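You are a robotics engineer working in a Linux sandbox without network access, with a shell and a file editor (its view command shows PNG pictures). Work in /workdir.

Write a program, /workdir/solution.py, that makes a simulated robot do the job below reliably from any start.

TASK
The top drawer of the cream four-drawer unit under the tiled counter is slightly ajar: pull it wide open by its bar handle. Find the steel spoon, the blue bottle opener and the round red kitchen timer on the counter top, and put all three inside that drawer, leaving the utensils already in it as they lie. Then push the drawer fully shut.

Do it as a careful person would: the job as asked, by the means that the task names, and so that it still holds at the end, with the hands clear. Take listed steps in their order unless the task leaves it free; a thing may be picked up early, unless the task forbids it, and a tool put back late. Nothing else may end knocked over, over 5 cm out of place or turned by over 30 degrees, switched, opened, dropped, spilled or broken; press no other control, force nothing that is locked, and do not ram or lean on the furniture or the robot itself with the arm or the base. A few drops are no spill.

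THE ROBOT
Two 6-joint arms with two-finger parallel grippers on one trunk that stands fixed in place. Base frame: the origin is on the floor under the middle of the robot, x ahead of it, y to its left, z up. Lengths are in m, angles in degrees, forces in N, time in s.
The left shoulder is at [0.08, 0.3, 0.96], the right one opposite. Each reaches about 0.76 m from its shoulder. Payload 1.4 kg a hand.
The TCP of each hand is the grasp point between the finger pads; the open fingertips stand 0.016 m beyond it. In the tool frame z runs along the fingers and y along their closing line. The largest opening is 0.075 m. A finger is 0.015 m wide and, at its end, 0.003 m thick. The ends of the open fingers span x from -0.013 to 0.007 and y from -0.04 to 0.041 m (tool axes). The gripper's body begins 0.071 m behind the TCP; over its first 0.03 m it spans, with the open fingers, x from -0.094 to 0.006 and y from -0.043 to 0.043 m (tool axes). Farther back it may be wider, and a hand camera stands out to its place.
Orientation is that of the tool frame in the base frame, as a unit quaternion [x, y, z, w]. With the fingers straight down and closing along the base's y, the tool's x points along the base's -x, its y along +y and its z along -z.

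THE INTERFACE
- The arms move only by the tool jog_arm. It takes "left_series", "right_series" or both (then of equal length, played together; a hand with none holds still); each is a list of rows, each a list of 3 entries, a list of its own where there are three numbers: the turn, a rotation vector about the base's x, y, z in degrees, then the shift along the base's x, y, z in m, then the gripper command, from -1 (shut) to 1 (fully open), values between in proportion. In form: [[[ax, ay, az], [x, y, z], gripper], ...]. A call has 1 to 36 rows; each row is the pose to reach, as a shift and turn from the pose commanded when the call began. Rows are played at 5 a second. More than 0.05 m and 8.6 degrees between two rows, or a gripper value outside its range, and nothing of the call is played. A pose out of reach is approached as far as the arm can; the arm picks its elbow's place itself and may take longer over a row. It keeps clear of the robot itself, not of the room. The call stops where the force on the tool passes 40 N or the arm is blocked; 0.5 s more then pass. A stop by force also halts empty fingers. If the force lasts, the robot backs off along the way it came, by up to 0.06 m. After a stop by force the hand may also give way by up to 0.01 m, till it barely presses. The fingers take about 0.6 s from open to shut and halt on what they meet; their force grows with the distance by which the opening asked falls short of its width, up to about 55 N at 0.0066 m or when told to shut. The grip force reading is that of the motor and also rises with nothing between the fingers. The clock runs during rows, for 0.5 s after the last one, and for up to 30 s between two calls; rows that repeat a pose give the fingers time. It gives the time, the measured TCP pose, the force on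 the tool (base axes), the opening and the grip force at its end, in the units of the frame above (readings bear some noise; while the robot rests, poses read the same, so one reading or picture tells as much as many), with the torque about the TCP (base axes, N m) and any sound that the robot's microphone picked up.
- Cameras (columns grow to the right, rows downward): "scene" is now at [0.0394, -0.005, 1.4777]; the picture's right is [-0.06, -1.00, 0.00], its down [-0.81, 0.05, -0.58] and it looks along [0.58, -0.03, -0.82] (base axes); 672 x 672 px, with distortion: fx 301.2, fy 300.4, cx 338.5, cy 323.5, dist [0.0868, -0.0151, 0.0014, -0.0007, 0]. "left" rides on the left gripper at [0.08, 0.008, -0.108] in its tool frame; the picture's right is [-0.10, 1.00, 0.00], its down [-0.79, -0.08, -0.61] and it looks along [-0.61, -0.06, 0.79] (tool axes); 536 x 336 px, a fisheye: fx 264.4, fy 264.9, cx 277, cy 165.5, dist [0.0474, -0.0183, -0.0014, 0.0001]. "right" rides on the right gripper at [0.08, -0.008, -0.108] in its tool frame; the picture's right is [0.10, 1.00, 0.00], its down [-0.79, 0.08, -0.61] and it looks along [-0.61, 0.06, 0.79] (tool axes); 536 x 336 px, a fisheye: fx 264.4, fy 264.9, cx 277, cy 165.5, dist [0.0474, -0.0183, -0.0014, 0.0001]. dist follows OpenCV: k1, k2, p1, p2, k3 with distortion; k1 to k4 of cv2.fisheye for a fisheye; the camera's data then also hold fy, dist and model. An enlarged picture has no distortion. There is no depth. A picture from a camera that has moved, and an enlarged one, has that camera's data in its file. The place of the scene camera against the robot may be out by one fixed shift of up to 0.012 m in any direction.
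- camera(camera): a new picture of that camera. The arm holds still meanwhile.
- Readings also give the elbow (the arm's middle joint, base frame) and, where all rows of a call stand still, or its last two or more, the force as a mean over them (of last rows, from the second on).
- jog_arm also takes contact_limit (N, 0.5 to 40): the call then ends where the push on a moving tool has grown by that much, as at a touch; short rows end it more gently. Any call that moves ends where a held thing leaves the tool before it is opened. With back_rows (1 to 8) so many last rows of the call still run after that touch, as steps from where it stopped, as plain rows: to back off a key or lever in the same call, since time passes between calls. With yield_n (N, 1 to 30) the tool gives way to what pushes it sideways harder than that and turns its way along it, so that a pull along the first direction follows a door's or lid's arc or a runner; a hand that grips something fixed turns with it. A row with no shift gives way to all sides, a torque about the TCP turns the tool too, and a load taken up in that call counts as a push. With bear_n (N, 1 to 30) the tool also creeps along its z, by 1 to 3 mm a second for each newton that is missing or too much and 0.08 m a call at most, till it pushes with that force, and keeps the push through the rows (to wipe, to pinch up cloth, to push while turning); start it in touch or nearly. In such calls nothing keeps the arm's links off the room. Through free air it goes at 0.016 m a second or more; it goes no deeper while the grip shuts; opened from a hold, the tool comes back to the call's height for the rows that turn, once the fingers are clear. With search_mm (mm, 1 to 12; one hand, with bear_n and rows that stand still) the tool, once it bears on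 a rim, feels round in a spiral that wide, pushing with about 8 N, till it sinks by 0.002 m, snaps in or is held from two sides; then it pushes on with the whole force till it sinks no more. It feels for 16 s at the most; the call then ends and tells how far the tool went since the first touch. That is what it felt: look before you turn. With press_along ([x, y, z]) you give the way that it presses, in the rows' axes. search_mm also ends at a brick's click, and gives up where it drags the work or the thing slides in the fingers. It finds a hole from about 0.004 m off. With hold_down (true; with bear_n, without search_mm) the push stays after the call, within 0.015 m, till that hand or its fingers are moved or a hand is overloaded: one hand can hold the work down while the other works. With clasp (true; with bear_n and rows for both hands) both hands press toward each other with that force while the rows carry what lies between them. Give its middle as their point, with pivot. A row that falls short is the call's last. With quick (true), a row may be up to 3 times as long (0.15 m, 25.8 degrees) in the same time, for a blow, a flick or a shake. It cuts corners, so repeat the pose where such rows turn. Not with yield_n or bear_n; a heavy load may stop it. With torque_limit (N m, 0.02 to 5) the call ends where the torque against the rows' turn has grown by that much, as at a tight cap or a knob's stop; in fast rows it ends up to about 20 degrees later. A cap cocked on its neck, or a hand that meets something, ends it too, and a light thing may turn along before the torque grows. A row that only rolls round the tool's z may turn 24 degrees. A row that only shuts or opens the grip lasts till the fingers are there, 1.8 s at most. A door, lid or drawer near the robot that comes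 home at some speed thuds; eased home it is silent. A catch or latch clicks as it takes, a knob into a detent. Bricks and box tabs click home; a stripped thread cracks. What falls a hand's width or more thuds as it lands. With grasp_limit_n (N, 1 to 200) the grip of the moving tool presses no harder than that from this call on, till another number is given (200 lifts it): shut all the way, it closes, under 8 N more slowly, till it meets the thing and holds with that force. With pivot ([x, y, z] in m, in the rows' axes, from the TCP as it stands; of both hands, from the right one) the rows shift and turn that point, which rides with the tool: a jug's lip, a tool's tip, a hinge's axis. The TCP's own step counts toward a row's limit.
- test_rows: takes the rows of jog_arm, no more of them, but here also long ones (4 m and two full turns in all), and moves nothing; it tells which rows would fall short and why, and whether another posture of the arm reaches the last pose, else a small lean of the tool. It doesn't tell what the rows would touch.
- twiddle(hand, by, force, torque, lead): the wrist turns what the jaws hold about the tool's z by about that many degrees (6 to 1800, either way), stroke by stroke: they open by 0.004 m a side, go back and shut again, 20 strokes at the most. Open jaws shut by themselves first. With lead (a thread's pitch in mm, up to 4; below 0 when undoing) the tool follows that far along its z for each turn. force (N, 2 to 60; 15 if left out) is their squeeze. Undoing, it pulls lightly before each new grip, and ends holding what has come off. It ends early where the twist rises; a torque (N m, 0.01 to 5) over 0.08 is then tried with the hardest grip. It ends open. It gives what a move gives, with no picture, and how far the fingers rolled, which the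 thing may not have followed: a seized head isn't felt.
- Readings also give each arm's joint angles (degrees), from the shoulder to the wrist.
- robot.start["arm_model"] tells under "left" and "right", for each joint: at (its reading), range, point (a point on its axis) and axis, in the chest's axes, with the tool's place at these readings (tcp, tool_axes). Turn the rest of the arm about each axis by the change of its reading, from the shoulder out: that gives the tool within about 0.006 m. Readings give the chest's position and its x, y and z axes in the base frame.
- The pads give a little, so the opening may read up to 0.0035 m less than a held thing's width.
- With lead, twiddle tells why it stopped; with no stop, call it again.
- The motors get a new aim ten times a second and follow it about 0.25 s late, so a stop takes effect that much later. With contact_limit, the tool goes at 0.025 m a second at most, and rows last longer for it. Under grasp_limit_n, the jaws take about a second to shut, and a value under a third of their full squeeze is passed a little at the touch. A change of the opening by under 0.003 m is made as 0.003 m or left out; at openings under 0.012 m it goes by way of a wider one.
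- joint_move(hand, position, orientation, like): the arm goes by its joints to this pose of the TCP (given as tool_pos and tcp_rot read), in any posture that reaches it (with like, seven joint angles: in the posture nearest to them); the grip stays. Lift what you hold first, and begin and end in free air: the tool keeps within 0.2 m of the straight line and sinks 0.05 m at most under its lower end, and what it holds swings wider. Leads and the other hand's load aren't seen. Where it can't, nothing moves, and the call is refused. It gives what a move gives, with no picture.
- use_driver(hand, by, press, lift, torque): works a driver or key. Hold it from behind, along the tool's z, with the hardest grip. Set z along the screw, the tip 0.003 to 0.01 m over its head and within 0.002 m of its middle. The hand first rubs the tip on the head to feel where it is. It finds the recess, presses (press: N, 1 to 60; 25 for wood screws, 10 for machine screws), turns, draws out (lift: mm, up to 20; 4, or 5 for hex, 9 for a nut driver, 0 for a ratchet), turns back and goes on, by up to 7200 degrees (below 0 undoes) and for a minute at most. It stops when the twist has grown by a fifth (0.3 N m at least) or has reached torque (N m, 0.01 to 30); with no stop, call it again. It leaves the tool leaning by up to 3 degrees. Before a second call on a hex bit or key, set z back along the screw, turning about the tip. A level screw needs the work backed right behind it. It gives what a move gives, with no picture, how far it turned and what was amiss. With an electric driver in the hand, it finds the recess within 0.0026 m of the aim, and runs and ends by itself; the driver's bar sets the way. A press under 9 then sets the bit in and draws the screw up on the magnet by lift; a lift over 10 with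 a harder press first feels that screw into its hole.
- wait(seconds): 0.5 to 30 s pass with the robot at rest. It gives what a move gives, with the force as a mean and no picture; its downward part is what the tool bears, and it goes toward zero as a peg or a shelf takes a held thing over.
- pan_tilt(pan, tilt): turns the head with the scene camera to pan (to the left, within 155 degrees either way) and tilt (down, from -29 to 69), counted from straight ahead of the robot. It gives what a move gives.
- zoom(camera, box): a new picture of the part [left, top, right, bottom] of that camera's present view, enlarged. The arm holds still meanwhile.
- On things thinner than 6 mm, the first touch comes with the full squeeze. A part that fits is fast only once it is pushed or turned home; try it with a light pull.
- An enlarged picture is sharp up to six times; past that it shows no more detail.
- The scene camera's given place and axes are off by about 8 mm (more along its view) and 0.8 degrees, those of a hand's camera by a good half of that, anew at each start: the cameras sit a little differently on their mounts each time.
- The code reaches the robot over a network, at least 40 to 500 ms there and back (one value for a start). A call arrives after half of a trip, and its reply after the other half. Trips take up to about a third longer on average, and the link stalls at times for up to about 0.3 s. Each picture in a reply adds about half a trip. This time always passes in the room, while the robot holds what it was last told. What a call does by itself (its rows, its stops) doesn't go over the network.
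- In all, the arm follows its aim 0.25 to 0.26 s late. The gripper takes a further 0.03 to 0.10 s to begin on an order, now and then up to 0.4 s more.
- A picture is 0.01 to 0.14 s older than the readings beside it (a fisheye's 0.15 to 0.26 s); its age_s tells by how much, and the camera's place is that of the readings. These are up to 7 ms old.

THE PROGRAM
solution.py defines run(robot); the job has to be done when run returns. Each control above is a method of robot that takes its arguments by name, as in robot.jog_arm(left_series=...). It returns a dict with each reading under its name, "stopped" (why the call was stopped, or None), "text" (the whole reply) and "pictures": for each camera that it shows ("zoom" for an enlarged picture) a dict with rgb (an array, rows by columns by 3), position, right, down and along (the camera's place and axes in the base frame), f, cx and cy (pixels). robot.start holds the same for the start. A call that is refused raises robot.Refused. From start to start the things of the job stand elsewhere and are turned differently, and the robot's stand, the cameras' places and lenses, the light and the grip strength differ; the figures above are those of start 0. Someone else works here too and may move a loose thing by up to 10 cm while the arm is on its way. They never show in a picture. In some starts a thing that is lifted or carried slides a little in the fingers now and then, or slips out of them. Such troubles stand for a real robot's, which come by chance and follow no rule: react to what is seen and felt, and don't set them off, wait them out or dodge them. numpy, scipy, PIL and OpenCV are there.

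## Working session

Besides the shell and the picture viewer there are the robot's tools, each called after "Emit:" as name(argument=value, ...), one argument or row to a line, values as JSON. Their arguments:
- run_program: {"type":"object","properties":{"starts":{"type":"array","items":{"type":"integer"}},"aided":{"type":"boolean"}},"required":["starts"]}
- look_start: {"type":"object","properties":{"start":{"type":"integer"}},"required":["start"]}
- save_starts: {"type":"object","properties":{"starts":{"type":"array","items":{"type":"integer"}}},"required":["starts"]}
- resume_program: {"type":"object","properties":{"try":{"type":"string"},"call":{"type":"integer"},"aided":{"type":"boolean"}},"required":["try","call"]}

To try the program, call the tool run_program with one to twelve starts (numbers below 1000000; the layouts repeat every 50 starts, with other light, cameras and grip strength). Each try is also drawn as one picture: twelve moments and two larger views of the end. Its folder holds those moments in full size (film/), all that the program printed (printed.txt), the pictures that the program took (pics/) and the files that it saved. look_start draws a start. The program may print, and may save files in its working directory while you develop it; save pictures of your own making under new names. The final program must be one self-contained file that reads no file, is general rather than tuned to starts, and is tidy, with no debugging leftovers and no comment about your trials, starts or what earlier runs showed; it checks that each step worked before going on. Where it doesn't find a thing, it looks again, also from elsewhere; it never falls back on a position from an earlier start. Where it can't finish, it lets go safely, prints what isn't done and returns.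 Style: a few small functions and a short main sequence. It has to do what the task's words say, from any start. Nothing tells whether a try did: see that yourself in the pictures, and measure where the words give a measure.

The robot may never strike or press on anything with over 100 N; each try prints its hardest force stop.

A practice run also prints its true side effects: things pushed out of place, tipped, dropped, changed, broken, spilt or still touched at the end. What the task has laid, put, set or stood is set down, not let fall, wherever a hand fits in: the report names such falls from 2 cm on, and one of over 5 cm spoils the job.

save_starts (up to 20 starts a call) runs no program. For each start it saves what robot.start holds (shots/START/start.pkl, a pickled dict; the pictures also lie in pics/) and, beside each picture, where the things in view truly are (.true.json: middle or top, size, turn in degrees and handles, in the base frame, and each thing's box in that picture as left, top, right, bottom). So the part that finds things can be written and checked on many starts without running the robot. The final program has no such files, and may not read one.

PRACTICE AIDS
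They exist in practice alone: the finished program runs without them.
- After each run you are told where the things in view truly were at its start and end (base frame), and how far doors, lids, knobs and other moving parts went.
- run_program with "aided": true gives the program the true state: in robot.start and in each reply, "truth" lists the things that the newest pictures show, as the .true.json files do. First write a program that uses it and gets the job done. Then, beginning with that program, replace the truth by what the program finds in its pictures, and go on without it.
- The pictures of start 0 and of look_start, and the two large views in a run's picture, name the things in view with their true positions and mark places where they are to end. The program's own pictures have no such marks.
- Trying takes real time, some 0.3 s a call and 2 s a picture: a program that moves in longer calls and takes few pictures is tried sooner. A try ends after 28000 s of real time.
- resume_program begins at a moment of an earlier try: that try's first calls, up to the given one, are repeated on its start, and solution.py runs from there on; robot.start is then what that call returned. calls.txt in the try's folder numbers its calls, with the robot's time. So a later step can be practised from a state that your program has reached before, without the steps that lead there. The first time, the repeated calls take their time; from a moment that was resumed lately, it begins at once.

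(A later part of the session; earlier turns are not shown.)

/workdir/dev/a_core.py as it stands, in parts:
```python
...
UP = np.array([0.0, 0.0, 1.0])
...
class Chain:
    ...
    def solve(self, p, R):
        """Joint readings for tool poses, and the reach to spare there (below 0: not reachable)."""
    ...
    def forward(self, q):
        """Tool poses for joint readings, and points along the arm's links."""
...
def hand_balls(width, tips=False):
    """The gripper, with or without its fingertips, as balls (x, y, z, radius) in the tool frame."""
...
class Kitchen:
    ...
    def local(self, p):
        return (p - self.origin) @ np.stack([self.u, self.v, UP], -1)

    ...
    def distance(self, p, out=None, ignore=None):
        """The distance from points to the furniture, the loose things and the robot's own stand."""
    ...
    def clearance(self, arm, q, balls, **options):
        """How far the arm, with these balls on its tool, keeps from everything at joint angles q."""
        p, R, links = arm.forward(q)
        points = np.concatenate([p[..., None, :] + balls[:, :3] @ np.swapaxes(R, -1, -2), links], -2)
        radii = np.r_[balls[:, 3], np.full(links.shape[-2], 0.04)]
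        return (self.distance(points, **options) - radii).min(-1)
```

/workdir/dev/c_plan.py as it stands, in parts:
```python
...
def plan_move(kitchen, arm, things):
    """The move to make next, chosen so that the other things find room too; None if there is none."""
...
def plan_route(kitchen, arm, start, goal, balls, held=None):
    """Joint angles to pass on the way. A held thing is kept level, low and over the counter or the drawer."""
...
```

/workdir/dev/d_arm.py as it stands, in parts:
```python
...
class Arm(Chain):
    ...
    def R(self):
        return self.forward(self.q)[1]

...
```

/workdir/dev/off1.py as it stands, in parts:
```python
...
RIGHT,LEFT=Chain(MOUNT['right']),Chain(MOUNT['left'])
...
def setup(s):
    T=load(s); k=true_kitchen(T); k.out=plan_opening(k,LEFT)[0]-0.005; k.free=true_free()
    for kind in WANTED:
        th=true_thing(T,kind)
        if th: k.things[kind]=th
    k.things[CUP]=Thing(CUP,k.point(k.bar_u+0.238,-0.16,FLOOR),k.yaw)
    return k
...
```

View /workdir/pics/m1.png

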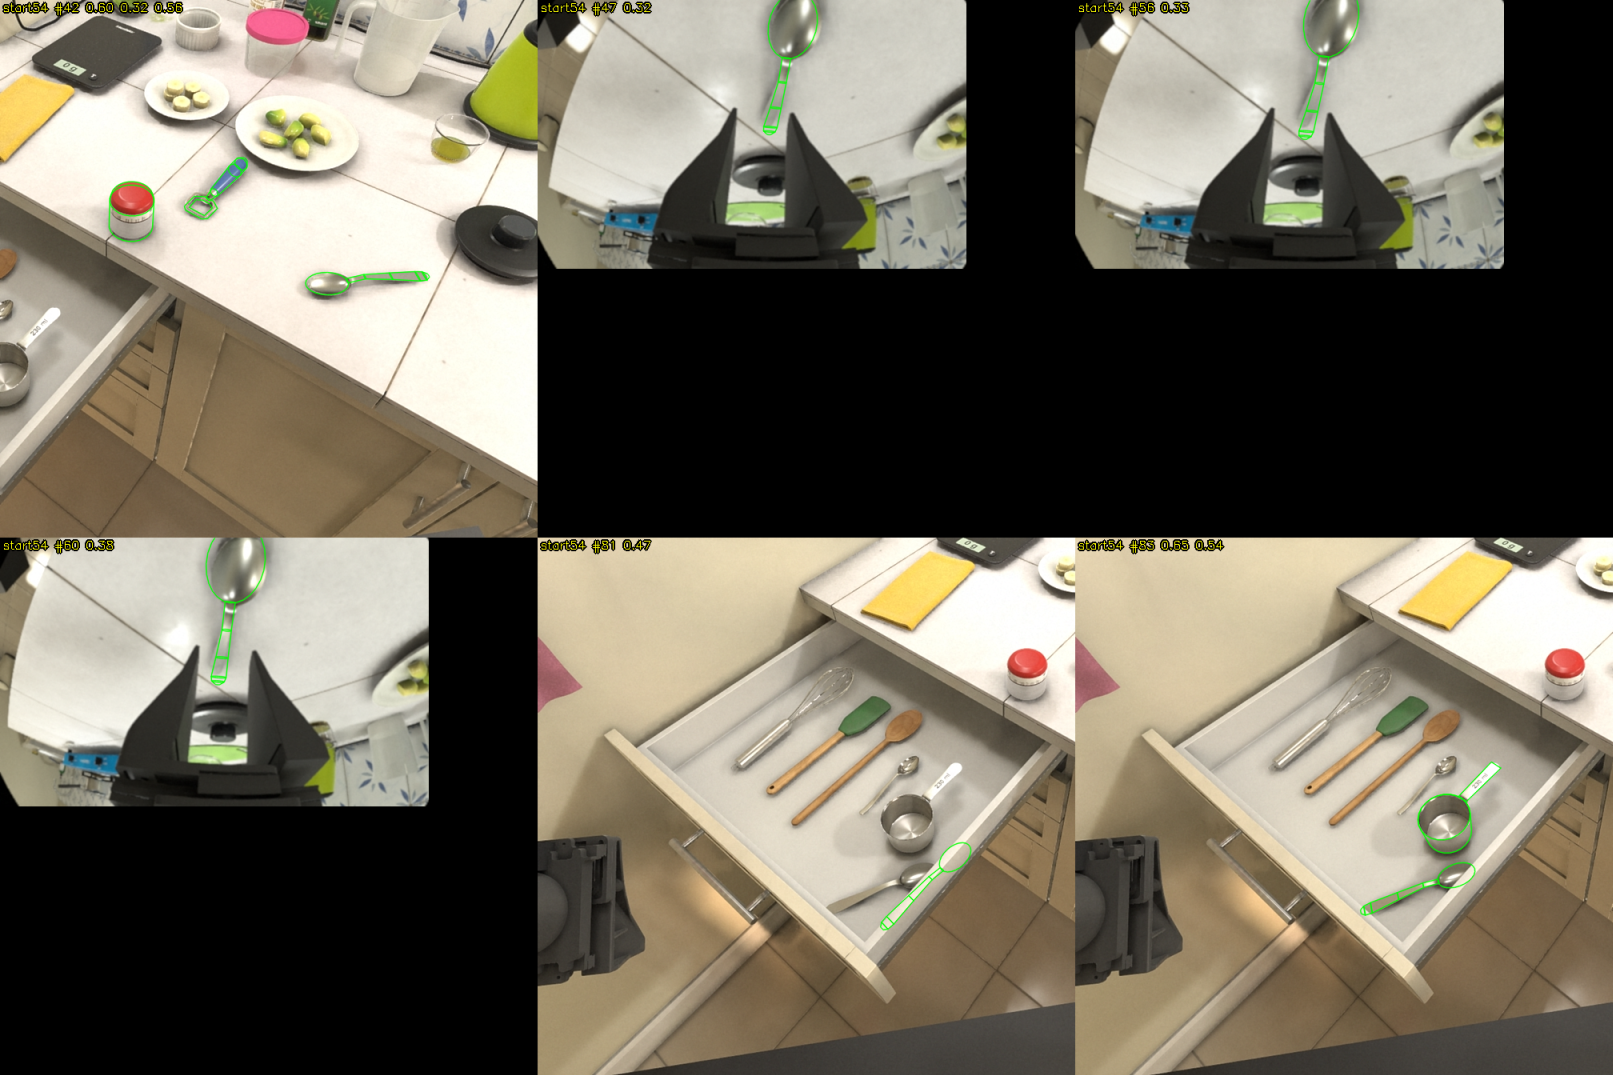

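```bash
cd /workdir && tail -13 runs/020_start55/notes.txt | cut -c1-140;  tail -10 runs/020_start56/notes.txt | cut -c1-140; grep "bar grip" runs/020*/notes.txt | cut -c6-120
cat > dev/t20.py <<'E'
exec(open('dev/off1.py').read().split("if __name__")[0])
RIGHT.hand='right'
for s in (0,5,6):
    k=setup(s)
    for _ in range(2):
        m=plan_move(k,RIGHT,[t for t in k.things.values() if t.at[2]>0.85]); thing,grasp=m.thing,m.grasp
        held = thing.balls() - [*(thing.at + grasp.offset), 0]
        balls = np.r_[hand_balls(thing.kind.width), np.c_[held[:, :3] @ grasp.R, held[:, 3]]]
        q0=RIGHT.solve(thing.at+grasp.offset+0.025*UP-0.015*grasp.R[:,2],grasp.R)[0]
        way=np.array([q0,*plan_route(k,RIGHT,q0,RIGHT.solve(m.p+0.07*UP,m.R)[0],balls,thing.kind)])
        q=np.concatenate([np.linspace(a,b,10) for a,b in zip(way,way[1:])]); c=k.clearance(RIGHT,q,balls,ignore=thing.kind)
        i=c.argmin(); p,R,l=RIGHT.forward(q[i]); P=p+balls[:,:3]@R.T; j=(k.distance(P,ignore=thing.kind)-balls[:,3]).argmin()
        print(s,thing.kind.name,(c[::3]*1e3).round().astype(int),i,j,len(balls),(k.local(P[j])-[k.bar_u,0,0]).round(3),balls[j].round(3))
        k.things[thing.kind]=m.goal
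E
python dev/t20.py
```

```text
167 check timer [164,-75] [0,-15] -36
174 hand left 0.127 [10,0,-18]
178 bar grip 0.234 [11,-10,5] 0.011 [-3,-10,2]
180 STOP jog_arm stopped in row 1 (left hand): the held thing left the tool; the commanded pose is now the 
180 slid 0.050 0.052 0.000 [800,700,0]
184 bar 0.647 [-56,-11,789]
184 route left None -0.007
189 STOP jog_arm stopped in row 24 (left hand): the force on the tool changed by as much as was asked; the 
189 push left True 0.009 0.000
190 STOP jog_arm stopped in row 2 (left hand): the force on the tool changed by as much as was asked; the c
190 push left True 0.009 0.935
191 route left None 0.004
193 bar 0.489 [16,4,789]
145 bar grip 0.321 [9,-12,5] 0.011 [1,-8,3]
146 slid 0.050 0.051 0.011 [-18,7,6]
150 bar 0.391 [-19,-1,789]
150 route right None -0.012
153 STOP jog_arm stopped in row 12 (right hand): the force on the tool passed its limit at 40 N (the readin
153 push right True -0.018 -0.307
154 STOP jog_arm stopped in row 3 (right hand): the force on the tool changed by as much as was asked; the 
154 push right True -0.018 0.208
155 route right None 0.011
158 bar 0.675 [5,0,789]
020_start50/notes.txt:17 bar grip 0.329 [-1,-2,0] 0.011 [-1,-2,3]
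020_start50/notes.txt:138 bar grip 0.206 [-11,-15,-6] 0.011 [-3,-9,1]
020_start52/notes.txt:15 bar grip 0.290 [-2,3,-1] 0.011 [0,2,4]
020_start52/notes.txt:137 bar grip 0.202 [-5,0,-4] 0.011 [1,-1,4]
020_start53/notes.txt:20 bar grip 0.123 [-9,2,-5] 0.012 [-2,-2,3]
020_start53/notes.txt:151 bar grip 0.140 [-14,11,-6] 0.011 [1,6,5]
020_start54/notes.txt:18 bar grip 0.192 [1,-23,0] 0.011 [0,-24,2]
020_start54/notes.txt:156 bar grip 0.290 [2,-10,0] 0.011 [-3,-12,2]
020_start55/notes.txt:19 bar grip 0.200 [12,-2,6] 0.000 [-1,-5,4]
020_start55/notes.txt:28 bar grip 0.222 [19,-2,10] 0.012 [-2,-8,17]
020_start55/notes.txt:178 bar grip 0.234 [11,-10,5] 0.011 [-3,-10,2]
020_start56/notes.txt:20 bar grip 0.299 [11,-12,7] 0.012 [-1,-9,1]
020_start56/notes.txt:145 bar grip 0.321 [9,-12,5] 0.011 [1,-8,3]
020_start57/notes.txt:16 bar grip 0.226 [2,-11,0] 0.012 [0,-12,3]
020_start57/notes.txt:137 bar grip 0.210 [4,-11,1] 0.012 [1,-12,4]
020_start57/notes.txt:152 bar grip 0.064 [14,12,8] 0.000 [1,16,6]
020_start57/notes.txt:161 bar grip 0.042 [-23,-37,-17] 0.000 [-2,-39,18]
020_start57/notes.txt:168 bar grip 0.044 [10,14,7] 0.000 [1,18,31]
020_start58/notes.txt:19 bar grip 0.148 [16,-13,8] 0.012 [0,-14,3]
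020_start58/notes.txt:148 bar grip 0.153 [19,-15,9] 0.012 [-2,-14,4]
0 spoon [29 41 52 62 48 30 24 24 56 86 67 42 27 14] 39 26 27 [ 0.202 -0.226  0.833] [ 0.062 -0.    -0.014  0.018]
0 bottle opener [20 32 28 52 44 33 32 38 52 67 73 53 35  7] 39 12 25 [ 0.428 -0.209  0.905] [-0.005 -0.034 -0.068  0.012]
5 spoon [29 24 31 39 35 32 42 52 51 51 48 36 28 20] 39 11 27 [ 0.416 -0.206  0.912] [-0.082 -0.02  -0.05   0.014]
5 bottle opener [20 27 39 44 39 34 32 30 50 45 39 36 38 29] 0 24 25 [ 0.54  -0.269  0.942] [ 0.041 -0.    -0.029  0.022]
6 spoon [29 51 37 38 28 54 36 65 62 42 36 28 24 21] 39 26 27 [ 0.103 -0.132  0.832] [-0.066 -0.     0.034  0.018]
6 bottle opener [20 28 28 40 32 44 31 43 57 65 52 38 26  7] 39 12 25 [ 0.428 -0.217  0.902] [-0.005 -0.034 -0.068  0.012]
```

```bash
cd /workdir; ls; wc -l dev/*.py; cat build.sh; cat dev/a_core.py
```

```text
build.sh
dev
mont.py
pics
runs
shots
solution.py
start0
tab.py
tab2.py
tab3.py
   317 dev/a_core.py
   173 dev/b_cam.py
   221 dev/c_plan.py
   152 dev/d_arm.py
   331 dev/e_job.py
    28 dev/exp1.py
    33 dev/exp2.py
    10 dev/exp3.py
    92 dev/exp4.py
    72 dev/exp5.py
    94 dev/exp6.py
    29 dev/exp7.py
    22 dev/exp8.py
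    11 dev/g3.py
    19 dev/g4.py
     6 dev/g5.py
    21 dev/geo1.py
    11 dev/geo2.py
    75 dev/kin.py
    29 dev/lib.py
    28 dev/off1.py
    19 dev/s.py
    23 dev/show.py
    18 dev/t1.py
    34 dev/t10.py
    17 dev/t11.py
    12 dev/t12.py
    21 dev/t13.py
    28 dev/t14.py
    35 dev/t15.py
    32 dev/t16.py
    10 dev/t17.py
    15 dev/t18.py
     9 dev/t19.py
    35 dev/t2.py
    14 dev/t20.py
    20 dev/t3.py
    31 dev/t4.py
    14 dev/t5.py
     7 dev/t6.py
    20 dev/t7.py
    12 dev/t8.py
     8 dev/t9.py
    17 dev/truth.py
    10 dev/v.py
    40 dev/z_dbg.py
  2275 total
#!/bin/bash
cd /workdir
if [ "$1" = final ]; then cat dev/a_core.py dev/b_cam.py dev/c_plan.py dev/d_arm.py dev/e_job.py | grep -v '# dbg$' > solution.py
else cat dev/a_core.py dev/b_cam.py dev/c_plan.py dev/d_arm.py dev/e_job.py dev/z_dbg.py > solution.py; fi
python -c "import ast;ast.parse(open('solution.py').read())"; wc -l solution.py
"""Open the top drawer, put the timer, the opener and the spoon in it, and shut it again."""
from dataclasses import dataclass
from itertools import combinations
from typing import Callable

import cv2
import numpy as np
from scipy import ndimage
from scipy.optimize import least_squares
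from scipy.spatial.transform import Rotation

UP = np.array([0.0, 0.0, 1.0])

# The arms: mounts, link lengths, joint ranges and the gripper's opening.
MOUNT = {"left": np.array([0.06, 0.3, 0.96]), "right": np.array([0.06, -0.3, 0.96])}
SHOULDER, UPPER, FORE, WRIST, HAND, CRANK = 0.02, 0.264, 0.2522, 0.0742, 0.166, 0.0445
STRAIGHT = np.radians(13.77)
STRETCH, LEAST_BEND = 0.004, np.radians(29)  # nearer to its full length, an arm reads false forces
Q_LOW = np.radians([-140, -80, 13.77, -86, -80, -115])
Q_HIGH = np.radians([140, 115, 172, 86, 80, 115])
USUAL_OFFSETS, OFFSET_SPREAD = np.radians([[0, 0.7, 0, 2, 0, 0], [1, 0.5, 0.3, 4, 1.5, 1]])  # of true from read angles
WIDEST = 0.075

# The furniture: heights, and sizes measured from the middle of the drawer's bar.
COUNTER, FLOOR, RIM, PANEL_TOP, BAR = 0.9, 0.754, 0.82, 0.855, 0.789
BAR_SHUT, AJAR, TRAVEL, CLUTTER = 0.008, 0.05, 0.475, 0.285
PANEL, FRONT, BACK, SIDE, HALF, WALL = 0.046, 0.064, 0.554, 0.255, 0.297, 0.3


class Trouble(Exception):
    """A step did not work."""


# ---------------------------------------------------------------- geometry

def unit(v):
    return v / np.linalg.norm(v, axis=-1, keepdims=True)


def heading(yaw):
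    return np.stack([np.cos(yaw), np.sin(yaw), np.zeros_like(yaw)], -1)


def grid(*axes):
    """Every combination of the given values, as one flat array for each."""
    return [a.ravel() for a in np.meshgrid(*axes, indexing="ij")]


def degrees(first, last, step):
    return np.radians(np.arange(first, last + 0.1, step))


def orient(yaw, tilt, lean):
    """Fingers down and closing across yaw, then swung towards yaw by tilt and to its left by lean."""
    angles = np.stack(np.broadcast_arrays(yaw, lean, np.pi - tilt), -1)
    return Rotation.from_euler("ZXY", angles).as_matrix()


class Chain:
    """The geometry of an arm whose joints stand off their readings by offsets."""

    def __init__(self, mount, offsets=0):
        self.mount, self.offsets = mount, offsets

    def solve(self, p, R):
        """Joint readings for tool poses, and the reach to spare there (below 0: not reachable)."""
        x, z = R[..., 0], R[..., 2]
        w = p - HAND * z - CRANK * x - self.mount
        yaw = np.arctan2(w[..., 1], w[..., 0])
        out, left = heading(yaw), heading(yaw + np.pi / 2)
        pitch = np.arctan2((z * out).sum(-1), z[..., 2]) % (2 * np.pi)
        r = np.hypot(w[..., 0], w[..., 1]) - SHOULDER - WRIST * np.sin(pitch)
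        h = w[..., 2] - WRIST * np.cos(pitch)
        span = np.hypot(r, h)
        bend = np.arccos(np.clip((span ** 2 - UPPER ** 2 - FORE ** 2) / (2 * UPPER * FORE), -1, 1))
        lift = np.arctan2(r, h) - np.arctan2(FORE * np.sin(bend), UPPER + FORE * np.cos(bend))
        level = np.cos(pitch)[..., None] * out - np.sin(pitch)[..., None] * UP
        roll = np.arctan2((np.cross(level, x) * z).sum(-1), (level * x).sum(-1))
        side = np.arcsin(np.clip((z * left).sum(-1), -1, 1))
        q = np.stack([yaw, lift, bend + STRAIGHT, pitch - lift - bend - STRAIGHT, side, roll], -1) - self.offsets
        room = np.minimum(q - Q_LOW, Q_HIGH - q).min(-1)
        return q, np.minimum(UPPER + FORE - span - STRETCH, 0.1 * room)

    def forward(self, q):
        """Tool poses for joint readings, and points along the arm's links."""
        yaw, lift, elbow, wrist, side, roll = np.moveaxis((q + self.offsets)[..., None], -2, 0)
        out, left = heading(yaw[..., 0]), heading(yaw[..., 0] + np.pi / 2)

        def way(pitch):
            return np.sin(pitch) * out + np.cos(pitch) * UP

        pitch = lift + elbow + wrist
        a = self.mount + SHOULDER * out
        b = a + UPPER * way(lift)
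        c = b + FORE * way(lift + elbow - STRAIGHT)
        d = c + WRIST * way(pitch)
        z, level = np.cos(side) * way(pitch) + np.sin(side) * left, way(pitch + np.pi / 2)
        x = np.cos(roll) * level + np.sin(roll) * np.cross(z, level)
        links = np.stack([b, (2 * b + c) / 3, (b + 2 * c) / 3, c, d, d - 0.055 * level], -2)
        return d + HAND * z + CRANK * x, np.stack([x, np.cross(z, x), z], -1), links


def hand_balls(width, tips=False):
    """The gripper, with or without its fingertips, as balls (x, y, z, radius) in the tool frame."""
    half = width / 2
    finger = [(-0.002, half + 0.002, 0.009, 0.008)] * tips + [
              (-0.002, half + 0.004, -0.012, 0.007), (-0.027, half + 0.004, -0.014, 0.007),
              (-0.007, half + 0.016, -0.046, 0.014), (-0.045, half + 0.016, -0.046, 0.014),
              (-0.082, half + 0.016, -0.05, 0.014), (-0.005, 0.034, -0.068, 0.012),
              (-0.083, 0.034, -0.068, 0.012)]
    body = [(-0.045, 0, -0.095, 0.036), (-0.045, 0, -0.135, 0.031), (0.015, 0, -0.115, 0.008),
            (0.045, 0, -0.115, 0.008), (0.084, 0, -0.113, 0.018)]
    return np.array(finger + [(x, -y, z, r) for x, y, z, r in finger] + body)


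def tip_drop(R, width):
    """How far the lowest corner of the fingertips lies under the TCP."""
    corners = np.array(grid([-0.009, 0.005], [-width / 2 - 0.002, width / 2 + 0.002], [0.016]))
    return -(R[..., 2, :] @ corners).min(-1)


# ---------------------------------------------------------------- shapes

def ring(middle, a, b):
    turn = degrees(0, 345, 15)[:, None]
    return middle + np.cos(turn) * a + np.sin(turn) * b


def rod(shade, *sections):
    """Convex parts between oval sections (x, z, half width, half height), each with the shade it is drawn in."""
    rings = [ring([x, 0, z], [0, wide, 0], [0, 0, high]) for x, z, wide, high in sections]
    return [(np.r_[a, b], shade) for a, b in zip(rings, rings[1:])]


def drum(shade, *sections):
    return [(np.concatenate([ring([0, 0, z], [r, 0, 0], [0, r, 0]) for z, r in sections]), shade)]


def block(shade, xs, ys, zs):
    return [(np.array(grid(xs, ys, zs)).T, shade)]


def plate(shade, z, *corners):
    return [(np.array([(x, side * y, z) for x, y in corners for side in (-1, 1)]), shade)]


def fingers(width):
    """The two fingers in the tool frame."""
    sections = [(0.016, -0.001, 0.005, 0.002), (-0.011, -0.025, 0.005, 0.008), (-0.045, -0.06, 0.005, 0.022)]
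    return [(np.array([(x, side * (width / 2 + y), z) for z, back, face, thick in pair
                       for x in (back, face) for y in (0, thick)]), 1)
            for side in (-1, 1) for pair in zip(sections, sections[1:])]


def placed(parts, p, R):
    return [(p + points @ R.T, shade) for points, shade in parts]


def turned(yaw):
    return Rotation.from_euler("z", yaw).as_matrix()


def red(r, g, b):
    return 4 * (r - np.maximum(g, 1.3 * b)) / (r + 20) - 0.6


def blue(r, g, b):
    return 5 * (b - r) / (b + 20) - 0.7


def grey(r, g, b):
    return 3 - 7 * np.ptp([r, g, b], axis=0) / (np.max([r, g, b], axis=0) + 20)


def dark(r, g, b):
    return 2 - 2.5 * g / np.percentile(g, 90)


def pale(r, g, b):
    warmth = (r - b) / (r + b + 20)
    return 12 * (np.median(warmth) - warmth)


@dataclass(frozen=True, eq=False)
class Kind:
    name: str
    parts: list  # its look, from where it is gripped; parts of shade 1 are in its colour
    colour: Callable
    balls: list  # the room that it takes, as (along, height, radius)
    fit: float  # the least fit at which it counts as seen
    width: float = 0  # between the fingers
    opening: float = 0
    grip_height: float = 0


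SPOON = Kind(
    "spoon",
    rod(1, (-0.093, 0.001, 0.003, 0.001), (-0.088, 0.001, 0.007, 0.001), (-0.078, 0.002, 0.008, 0.001),
        (-0.038, 0.009, 0.0055, 0.001), (0, 0.0145, 0.0035, 0.001), (0.022, 0.01, 0.0035, 0.001))
    + [(np.r_[ring([0.049, 0, 0.009], [0.028, 0, 0], [0, 0.018, 0]),
              ring([0.049, 0, 0.002], [0.014, 0, 0], [0, 0.009, 0])], 1)],
    grey, [(-0.084, 0.008, 0.009), (-0.063, 0.008, 0.009), (-0.042, 0.008, 0.008), (-0.021, 0.008, 0.008),
           (0, 0.008, 0.008), (0.019, 0.008, 0.008), (0.038, 0.008, 0.017), (0.06, 0.008, 0.018)],
    fit=0.36, width=0.007, opening=0.034, grip_height=0.012)
OPENER = Kind(
    "bottle opener",
    plate(2, 0.005, (0.031, 0.008), (0.04, 0.02), (0.066, 0.02), (0.072, 0.014))
    + plate(0, 0.005, (0.039, 0.006), (0.044, 0.014), (0.064, 0.013))
    + rod(2, (0.017, 0.008, 0.006, 0.006), (0.032, 0.007, 0.004, 0.004))
    + rod(1, (-0.068, 0.012, 0.005, 0.005), (-0.058, 0.012, 0.0105, 0.0105), (-0.04, 0.011, 0.011, 0.011),
          (0.017, 0.008, 0.007, 0.007)),
    blue, [(-0.058, 0.011, 0.011), (-0.038, 0.011, 0.012), (-0.018, 0.011, 0.011), (0, 0.011, 0.01),
           (0.022, 0.009, 0.009), (0.051, 0.006, 0.022)],
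    fit=0.15, width=0.017, opening=0.042, grip_height=0.009)
TIMER = Kind(
    "timer", drum(2, (0, 0.031), (0.049, 0.03)) + drum(1, (0.049, 0.03), (0.057, 0.028), (0.062, 0.02)),
    red, [(0, 0.031, 0.033)], fit=0.2, width=0.062, opening=WIDEST, grip_height=0.024)
CUP = Kind(
    "measuring cup",
    drum(1, (0, 0.035), (0.052, 0.039)) + drum(3, (0.052, 0.039)) + plate(2, 0.05, (0.04, 0.008), (0.12, 0.01)),
    None, [(0, 0.038, 0.04), (0.055, 0.048, 0.011), (0.075, 0.048, 0.011), (0.095, 0.048, 0.011), (0.113, 0.048, 0.011)],
    fit=0.3)
WANTED = SPOON, OPENER, TIMER
HANDLE = (placed(rod(1, (-0.096, 0, 0.006, 0.006), (0.096, 0, 0.006, 0.006)), 0, turned(np.pi / 2))
          + block(1, [0, PANEL], [-0.083, -0.077], [-0.003, 0.003]) + block(1, [0, PANEL], [0.077, 0.083], [-0.003, 0.003]))
DRAWER = (block(2, [PANEL, FRONT], [-HALF, HALF], [PANEL_TOP - BAR]) + block(3, [PANEL], [-HALF, HALF], [-0.069, 0.066])
          + block(2, [PANEL], [-0.258, 0.258], [-0.032, 0.031]) + HANDLE)


# ---------------------------------------------------------------- the room

@dataclass
class Thing:
    kind: Kind
    at: np.ndarray  # on the surface, under where it is gripped
    yaw: float  # from its handle to its head

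    @property
    def middle(self):
        return self.at + self.kind.balls[0][1] * UP

    def balls(self):
        return np.array([[*(self.at + a * heading(self.yaw) + h * UP), r] for a, h, r in self.kind.balls])

    def parts(self):
        return placed(self.kind.parts, self.at, turned(self.yaw))


class Kitchen:
    """The furniture's frame: u into the counter from its edge, v to the left from the drawer's middle."""
    CELL = 0.002

    def __init__(self, origin, yaw, out):
        self.origin, self.yaw, self.out = origin, yaw, out
        self.u, self.v = heading(yaw), heading(yaw + np.pi / 2)
        self.things = {}
        self.free = None  # over the drawer's floor: the distance to the flat utensils in it

    def point(self, u, v, z):
        return self.origin + np.multiply.outer(u, self.u) + np.multiply.outer(v, self.v) + np.multiply.outer(z, UP)

    def local(self, p):
        return (p - self.origin) @ np.stack([self.u, self.v, UP], -1)

    @property
    def bar_u(self):
        return BAR_SHUT - self.out

    def enter(self, thing):
        if thing:
            self.things[thing.kind] = thing

    def missing(self, kinds):
        return [kind for kind in kinds if kind not in self.things]

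    def on_counter(self, kind):
        return kind in self.things and self.things[kind].at[2] > RIM

    def free_floor(self, p):
        """The distance from points, seen from above, to what lies in the drawer."""
        u, v, _ = np.moveaxis(self.local(p), -1, 0)
        rows = np.clip(((u - self.bar_u - FRONT) / self.CELL).astype(int), 0, self.free.shape[0] - 1)
        cols = np.clip(((v + SIDE) / self.CELL).astype(int), 0, self.free.shape[1] - 1)
        return self.free[rows, cols]

    def distance(self, p, out=None, ignore=None):
        """The distance from points to the furniture, the loose things and the robot's own stand."""
        u, v, z = np.moveaxis(self.local(p).astype(np.float32), -1, 0)
        x, y = p[..., 0], np.abs(p[..., 1])
        inside = u - BAR_SHUT + (self.out if out is None else out)
        wide = np.abs(v)
        clutter = max([CLUTTER] + [self.local(thing.at)[0] + 0.045 for thing in self.things.values()])

        def box(*gaps):
            worst = np.maximum.reduce(gaps)
            return np.where(worst < 0, worst, np.sqrt(sum(np.maximum(g, 0) ** 2 for g in gaps)))

        found = [box(-u, z - COUNTER, COUNTER - 0.038 - z), box(BAR_SHUT + PANEL - u, z - COUNTER),
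                 box(clutter - u, z - COUNTER - 0.045), WALL - v - 0.08 * (z > COUNTER + 0.04),
                 box(PANEL - inside, inside - FRONT, wide - HALF, z - PANEL_TOP, FLOOR - 0.04 - z),
                 box(FRONT - inside, np.abs(wide - SIDE - 0.007) - 0.007, z - RIM, FLOOR - 0.04 - z),
                 box(FRONT - inside, wide - SIDE, z - FLOOR, FLOOR - 0.04 - z),
                 box(x - 0.155, y - 0.4, z - 0.895, 0.86 - z), np.hypot(x + 0.03, y) - 0.11]
        if self.free is not None:
            found.append(box(self.free_floor(p), z - FLOOR - 0.026, FRONT - inside, wide - SIDE))
        for kind, thing in self.things.items():
            if kind is not ignore:
                found += [np.linalg.norm(p - ball[:3], axis=-1) - ball[3] for ball in thing.balls()]
        return np.minimum.reduce(found)

    def clearance(self, arm, q, balls, **options):
        """How far the arm, with these balls on its tool, keeps from everything at joint angles q."""
        p, R, links = arm.forward(q)
        points = np.concatenate([p[..., None, :] + balls[:, :3] @ np.swapaxes(R, -1, -2), links], -2)
        radii = np.r_[balls[:, 3], np.full(links.shape[-2], 0.04)]
        return (self.distance(points, **options) - radii).min(-1)
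```

```bash
cd /workdir; cat dev/b_cam.py
```

```text
# ---------------------------------------------------------------- pictures

def project(pic, points):
    """Pixels (column, row) of points in the base frame."""
    d = points - pic["position"]
    x, y, z = d @ pic["right"], d @ pic["down"], d @ pic["along"]
    k = pic.get("dist")
    if pic.get("model") == "fisheye":
        angle = np.arctan2(np.hypot(x, y), z)
        scale = angle * np.polyval([*k[3::-1], 1], angle ** 2) / (np.hypot(x, y) + 1e-12)
    else:
        z = np.maximum(z, 1e-3)
        scale = (1 if k is None else np.polyval([k[1], k[0], 1], np.minimum((x * x + y * y) / z ** 2, 3))) / z
    return np.stack([pic["cx"] + pic["f"] * x * scale, pic["cy"] + pic.get("fy", pic["f"]) * y * scale], -1)


def enlarge(robot, view, points):
    """An enlarged picture of the part of the scene camera's view that holds these points."""
    pixels = project(view, points)
    size = view["rgb"].shape[0]
    half = min(np.ptp(pixels, axis=0).max() / 2 + 4, size / 2)
    middle = np.clip((pixels.min(0) + pixels.max(0)) / 2, half, size - half)
    return robot.zoom(camera="scene", box=[int(a) for a in (*(middle - half), *(middle + half))])["pictures"]["zoom"]


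def flatten(pic, at, axes, size, cell, border=cv2.BORDER_REPLICATE):
    """The picture as it would lie on the plane through at, so many cells to either side along its two axes."""
    a, b = (np.arange(-n, n + 1) * cell for n in size)
    pixels = project(pic, at + a[None, :, None] * axes[0] + b[:, None, None] * axes[1]).astype(np.float32)
    return cv2.remap(pic["rgb"].astype(np.float32), pixels, None, cv2.INTER_LINEAR, borderMode=border)


def edges(image, faint):
    """For each pixel a vector that tells how an edge runs there, whichever of its sides is brighter."""
    image = cv2.GaussianBlur(image, (0, 0), 1)
    slope = np.atleast_3d(cv2.Sobel(image, -1, 1, 0) + 1j * cv2.Sobel(image, -1, 0, 1)) / 8
    square = (slope ** 2).mean(-1)
    square /= np.abs(square) + faint ** 2
    return np.dstack([square.real, square.imag]).astype(np.float32)


def match(pic, shapes, at, axes, reach, cell, colour=None, pull=0):
    """Slide the drawing of each shape over the picture, along a plane through at; pull favours small shifts.

    Returns the best fit (0 to 1), the index of its shape and the shift that it took.
    """
    eye, axes = pic["position"], np.array(axes)
    normal = np.cross(*axes)

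    def on_plane(points):
        return (eye + (points - eye) * ((at - eye) @ normal / ((points - eye) @ normal))[:, None] - at) @ axes.T / cell

    outlines = [[(on_plane(points), shade) for points, shade in shape] for shape in shapes]
    half = np.max([np.abs(xy).max(0) for outline in outlines for xy, _ in outline], 0).astype(int) + 5
    steps = np.ceil(np.divide(reach, cell)).astype(int)
    flat = flatten(pic, at, axes, half + steps, cell)
    seen = edges(np.log(flat + 10), 0.02)
    tint = colour and np.clip(colour(*np.moveaxis(flat, -1, 0)), 0, 1).astype(np.float32)
    weight = 1 - pull * np.add.outer(*(np.linspace(-1, 1, 2 * n + 1) ** 2 for n in steps[::-1]))
    best = (0, 0, np.zeros(3))
    for index, outline in enumerate(outlines):
        fine = np.zeros(6 * half[::-1] + 3, np.float32)
        for xy, shade in outline:
            cv2.fillConvexPoly(fine, cv2.convexHull(np.int32(48 * (xy + half) + 16)), shade, shift=4)
        drawing = cv2.resize(fine, None, fx=1 / 3, fy=1 / 3, interpolation=cv2.INTER_AREA)
        drawn = edges(drawing, 0.3)
        fit = cv2.matchTemplate(seen, drawn / np.linalg.norm(drawn, axis=-1).sum(), cv2.TM_CCORR)
        if colour:
            inside = cv2.resize(np.float32(fine == 1), None, fx=1 / 3, fy=1 / 3, interpolation=cv2.INTER_AREA)
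            rim = cv2.dilate(inside, np.ones((9, 9))) - inside
            pattern = inside / inside.sum() - (colour is not grey) * rim / rim.sum()
            fit *= np.maximum(cv2.matchTemplate(tint, pattern, cv2.TM_CCORR), 0)
        _, score, _, place = cv2.minMaxLoc(fit * weight)
        if score > best[0]:
            best = score, index, (place - steps) * cell @ axes
    return best


def locate(pic, parts, at, reach, colour=None, depths=(0,), turns=(-0.08, 0, 0.08)):
    """Fit a shape close to where it is expected. Returns the fit, and how far off its point at is seen."""
    ray = unit(at - pic["position"])
    right = unit(np.cross(pic["down"], ray))
    axes = np.array([right, np.cross(ray, right), ray])
    moves = np.array(grid(turns, [0], turns, depths)).T
    centred = placed(parts, -at, np.eye(3))
    shapes = [placed(centred, at + move[3] * ray, Rotation.from_rotvec(move[:3] @ axes).as_matrix()) for move in moves]
    fit, index, shift = match(pic, shapes, at, axes[:2], (reach, reach), 0.001, colour, pull=0.3)
    return fit, shift * (1 + moves[index, 3] / np.linalg.norm(at - pic["position"])) + moves[index, 3] * ray


def carried(pic, p, R):
    """The picture with its camera turned by R and then shifted by p."""
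    return {**pic, **{axis: R @ pic[axis] for axis in ("right", "down", "along")}, "position": p + R @ pic["position"]}


def find_fingers(pic, width):
    """How well a hand's picture, in the tool frame, shows the fingers, and how far off it shows them."""
    shift = np.zeros(3)
    for reach in (0.02, 0.006, 0.003):
        fit, change = locate(pic, placed(fingers(width), shift, np.eye(3)), shift + [0, 0, 0.016], reach, dark,
                             np.linspace(-reach, reach, 9), [0])
        shift += change
    return fit, shift


def find_counter(view):
    """The frame of the counter, from its bright top's front edge and the place where that ends on the left."""
    def steps(yaw):
        axes = heading(yaw), heading(yaw + np.pi / 2)
        flat = flatten(view, COUNTER * UP, axes, (200, 200), 0.005, cv2.BORDER_CONSTANT)
        light = np.log(flat.min(-1) + 10)
        step = np.minimum(light[:, 5:], light[:, 3:-2]) - np.maximum(light[:, 2:-3], light[:, :-5])
        bright = flat[:, 5:, 1] > 0.7 * np.percentile(view["rgb"][..., 1], 90)
        return (np.clip(step, 0, 0.4) * bright * (flat[:, :-5, 1] > 0))[:, 250:]

    yaw = max(degrees(-80, 30, 1), key=lambda a: steps(a).sum(0).max())
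    yaw = max(yaw + degrees(-1, 1, 0.2), key=lambda a: steps(a).sum(0).max())
    step = steps(yaw)
    edge = step.sum(0).argmax()
    along = step[:, edge - 1:edge + 2].max(1) - 0.15
    end = (np.cumsum(along) - np.minimum.accumulate(np.cumsum(along))).argmax()
    return Kitchen(0.005 * ((edge + 51.5) * heading(yaw) + (end - 200) * heading(yaw + np.pi / 2))
                   - WALL * heading(yaw + np.pi / 2), yaw, AJAR)


def find_bar(pic, kitchen, parts, outs, slack):
    """The middle of the drawer's bar as (u, v, z), sought near these extensions and slack to either side, or None."""
    def fit_near(bar, reach, cell):
        fit, _, shift = match(pic, [placed(parts, bar, turned(kitchen.yaw))], bar, (kitchen.u, kitchen.v), reach, cell)
        return fit, bar + shift

    rough = [fit_near(kitchen.point(BAR_SHUT - out, 0, BAR), (0.04, slack), 0.002)[1] for out in outs]
    fit, bar = max((fit_near(bar, (0.006, 0.006), 0.001) for bar in rough), key=lambda found: found[0])
    note('bar', fit, kitchen.local(bar))  # dbg
    return kitchen.local(bar) if fit > 0.25 else None


def find_thing(pic, kitchen, kind, middle, reach):
    """The thing of this kind that fits best on the level patch about middle, or None."""
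    thing = Thing(kind, middle, 0)
    for turns, reach, cell in ((degrees(0, 354, 6), reach, 0.002), (degrees(-6, 6, 1.5), (0.012, 0.012), 0.001)):
        yaws = [0] if kind is TIMER else thing.yaw + turns
        shapes = [Thing(kind, thing.at, yaw).parts() for yaw in yaws]
        fit, index, shift = match(pic, shapes, thing.middle, (kitchen.u, kitchen.v), reach, cell, kind.colour)
        thing = Thing(kind, thing.at + shift, yaws[index])
    seen(kind, fit, thing, pic)  # dbg
    return thing if fit > kind.fit else None


def map_floor(pic, kitchen):
    """The distance to the nearest flat utensil, for each cell of the open drawer's floor."""
    u, v = np.meshgrid(kitchen.bar_u + np.arange(FRONT, BACK, kitchen.CELL), np.arange(-SIDE, SIDE, kitchen.CELL),
                       indexing="ij")
    eye = kitchen.local(pic["position"])

    def sight(height):
        share = (height - FLOOR) / (eye[2] - FLOOR)
        return u + share * (eye[0] - u), v + share * (eye[1] - v)

    visible = ((np.minimum(sight(PANEL_TOP)[0], u) > kitchen.bar_u + FRONT + 0.012) & (sight(COUNTER - 0.04)[0] < -0.012)
               & (np.maximum(np.abs(sight(RIM)[1]), np.abs(v)) < SIDE - 0.016))
    light = cv2.GaussianBlur(np.log(pic["rgb"].astype(np.float32) + 20), (0, 0), 1)
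    slope = np.hypot(cv2.Sobel(light, -1, 1, 0), cv2.Sobel(light, -1, 0, 1)).max(-1) / 8
    for thing in kitchen.things.values():
        for points, _ in thing.parts():
            outline = cv2.convexHull(np.int32(project(pic, points)))
            cv2.polylines(cv2.fillConvexPoly(slope, outline, 0), [outline], True, 0, thickness=15)
    pixels = project(pic, kitchen.point(u, v, FLOOR + 0.005)).astype(np.float32)
    busy = np.uint8(visible & (cv2.remap(slope, pixels, None, cv2.INTER_LINEAR) > 0.035))
    busy = ndimage.binary_fill_holes(cv2.morphologyEx(busy, cv2.MORPH_CLOSE, np.ones((5, 5))))
    labels, _ = ndimage.label(ndimage.binary_opening(ndimage.binary_erosion(busy), np.ones((6, 1))))
    return kitchen.CELL * ndimage.distance_transform_edt((labels == 0) | (np.bincount(labels.ravel())[labels] < 40))
```

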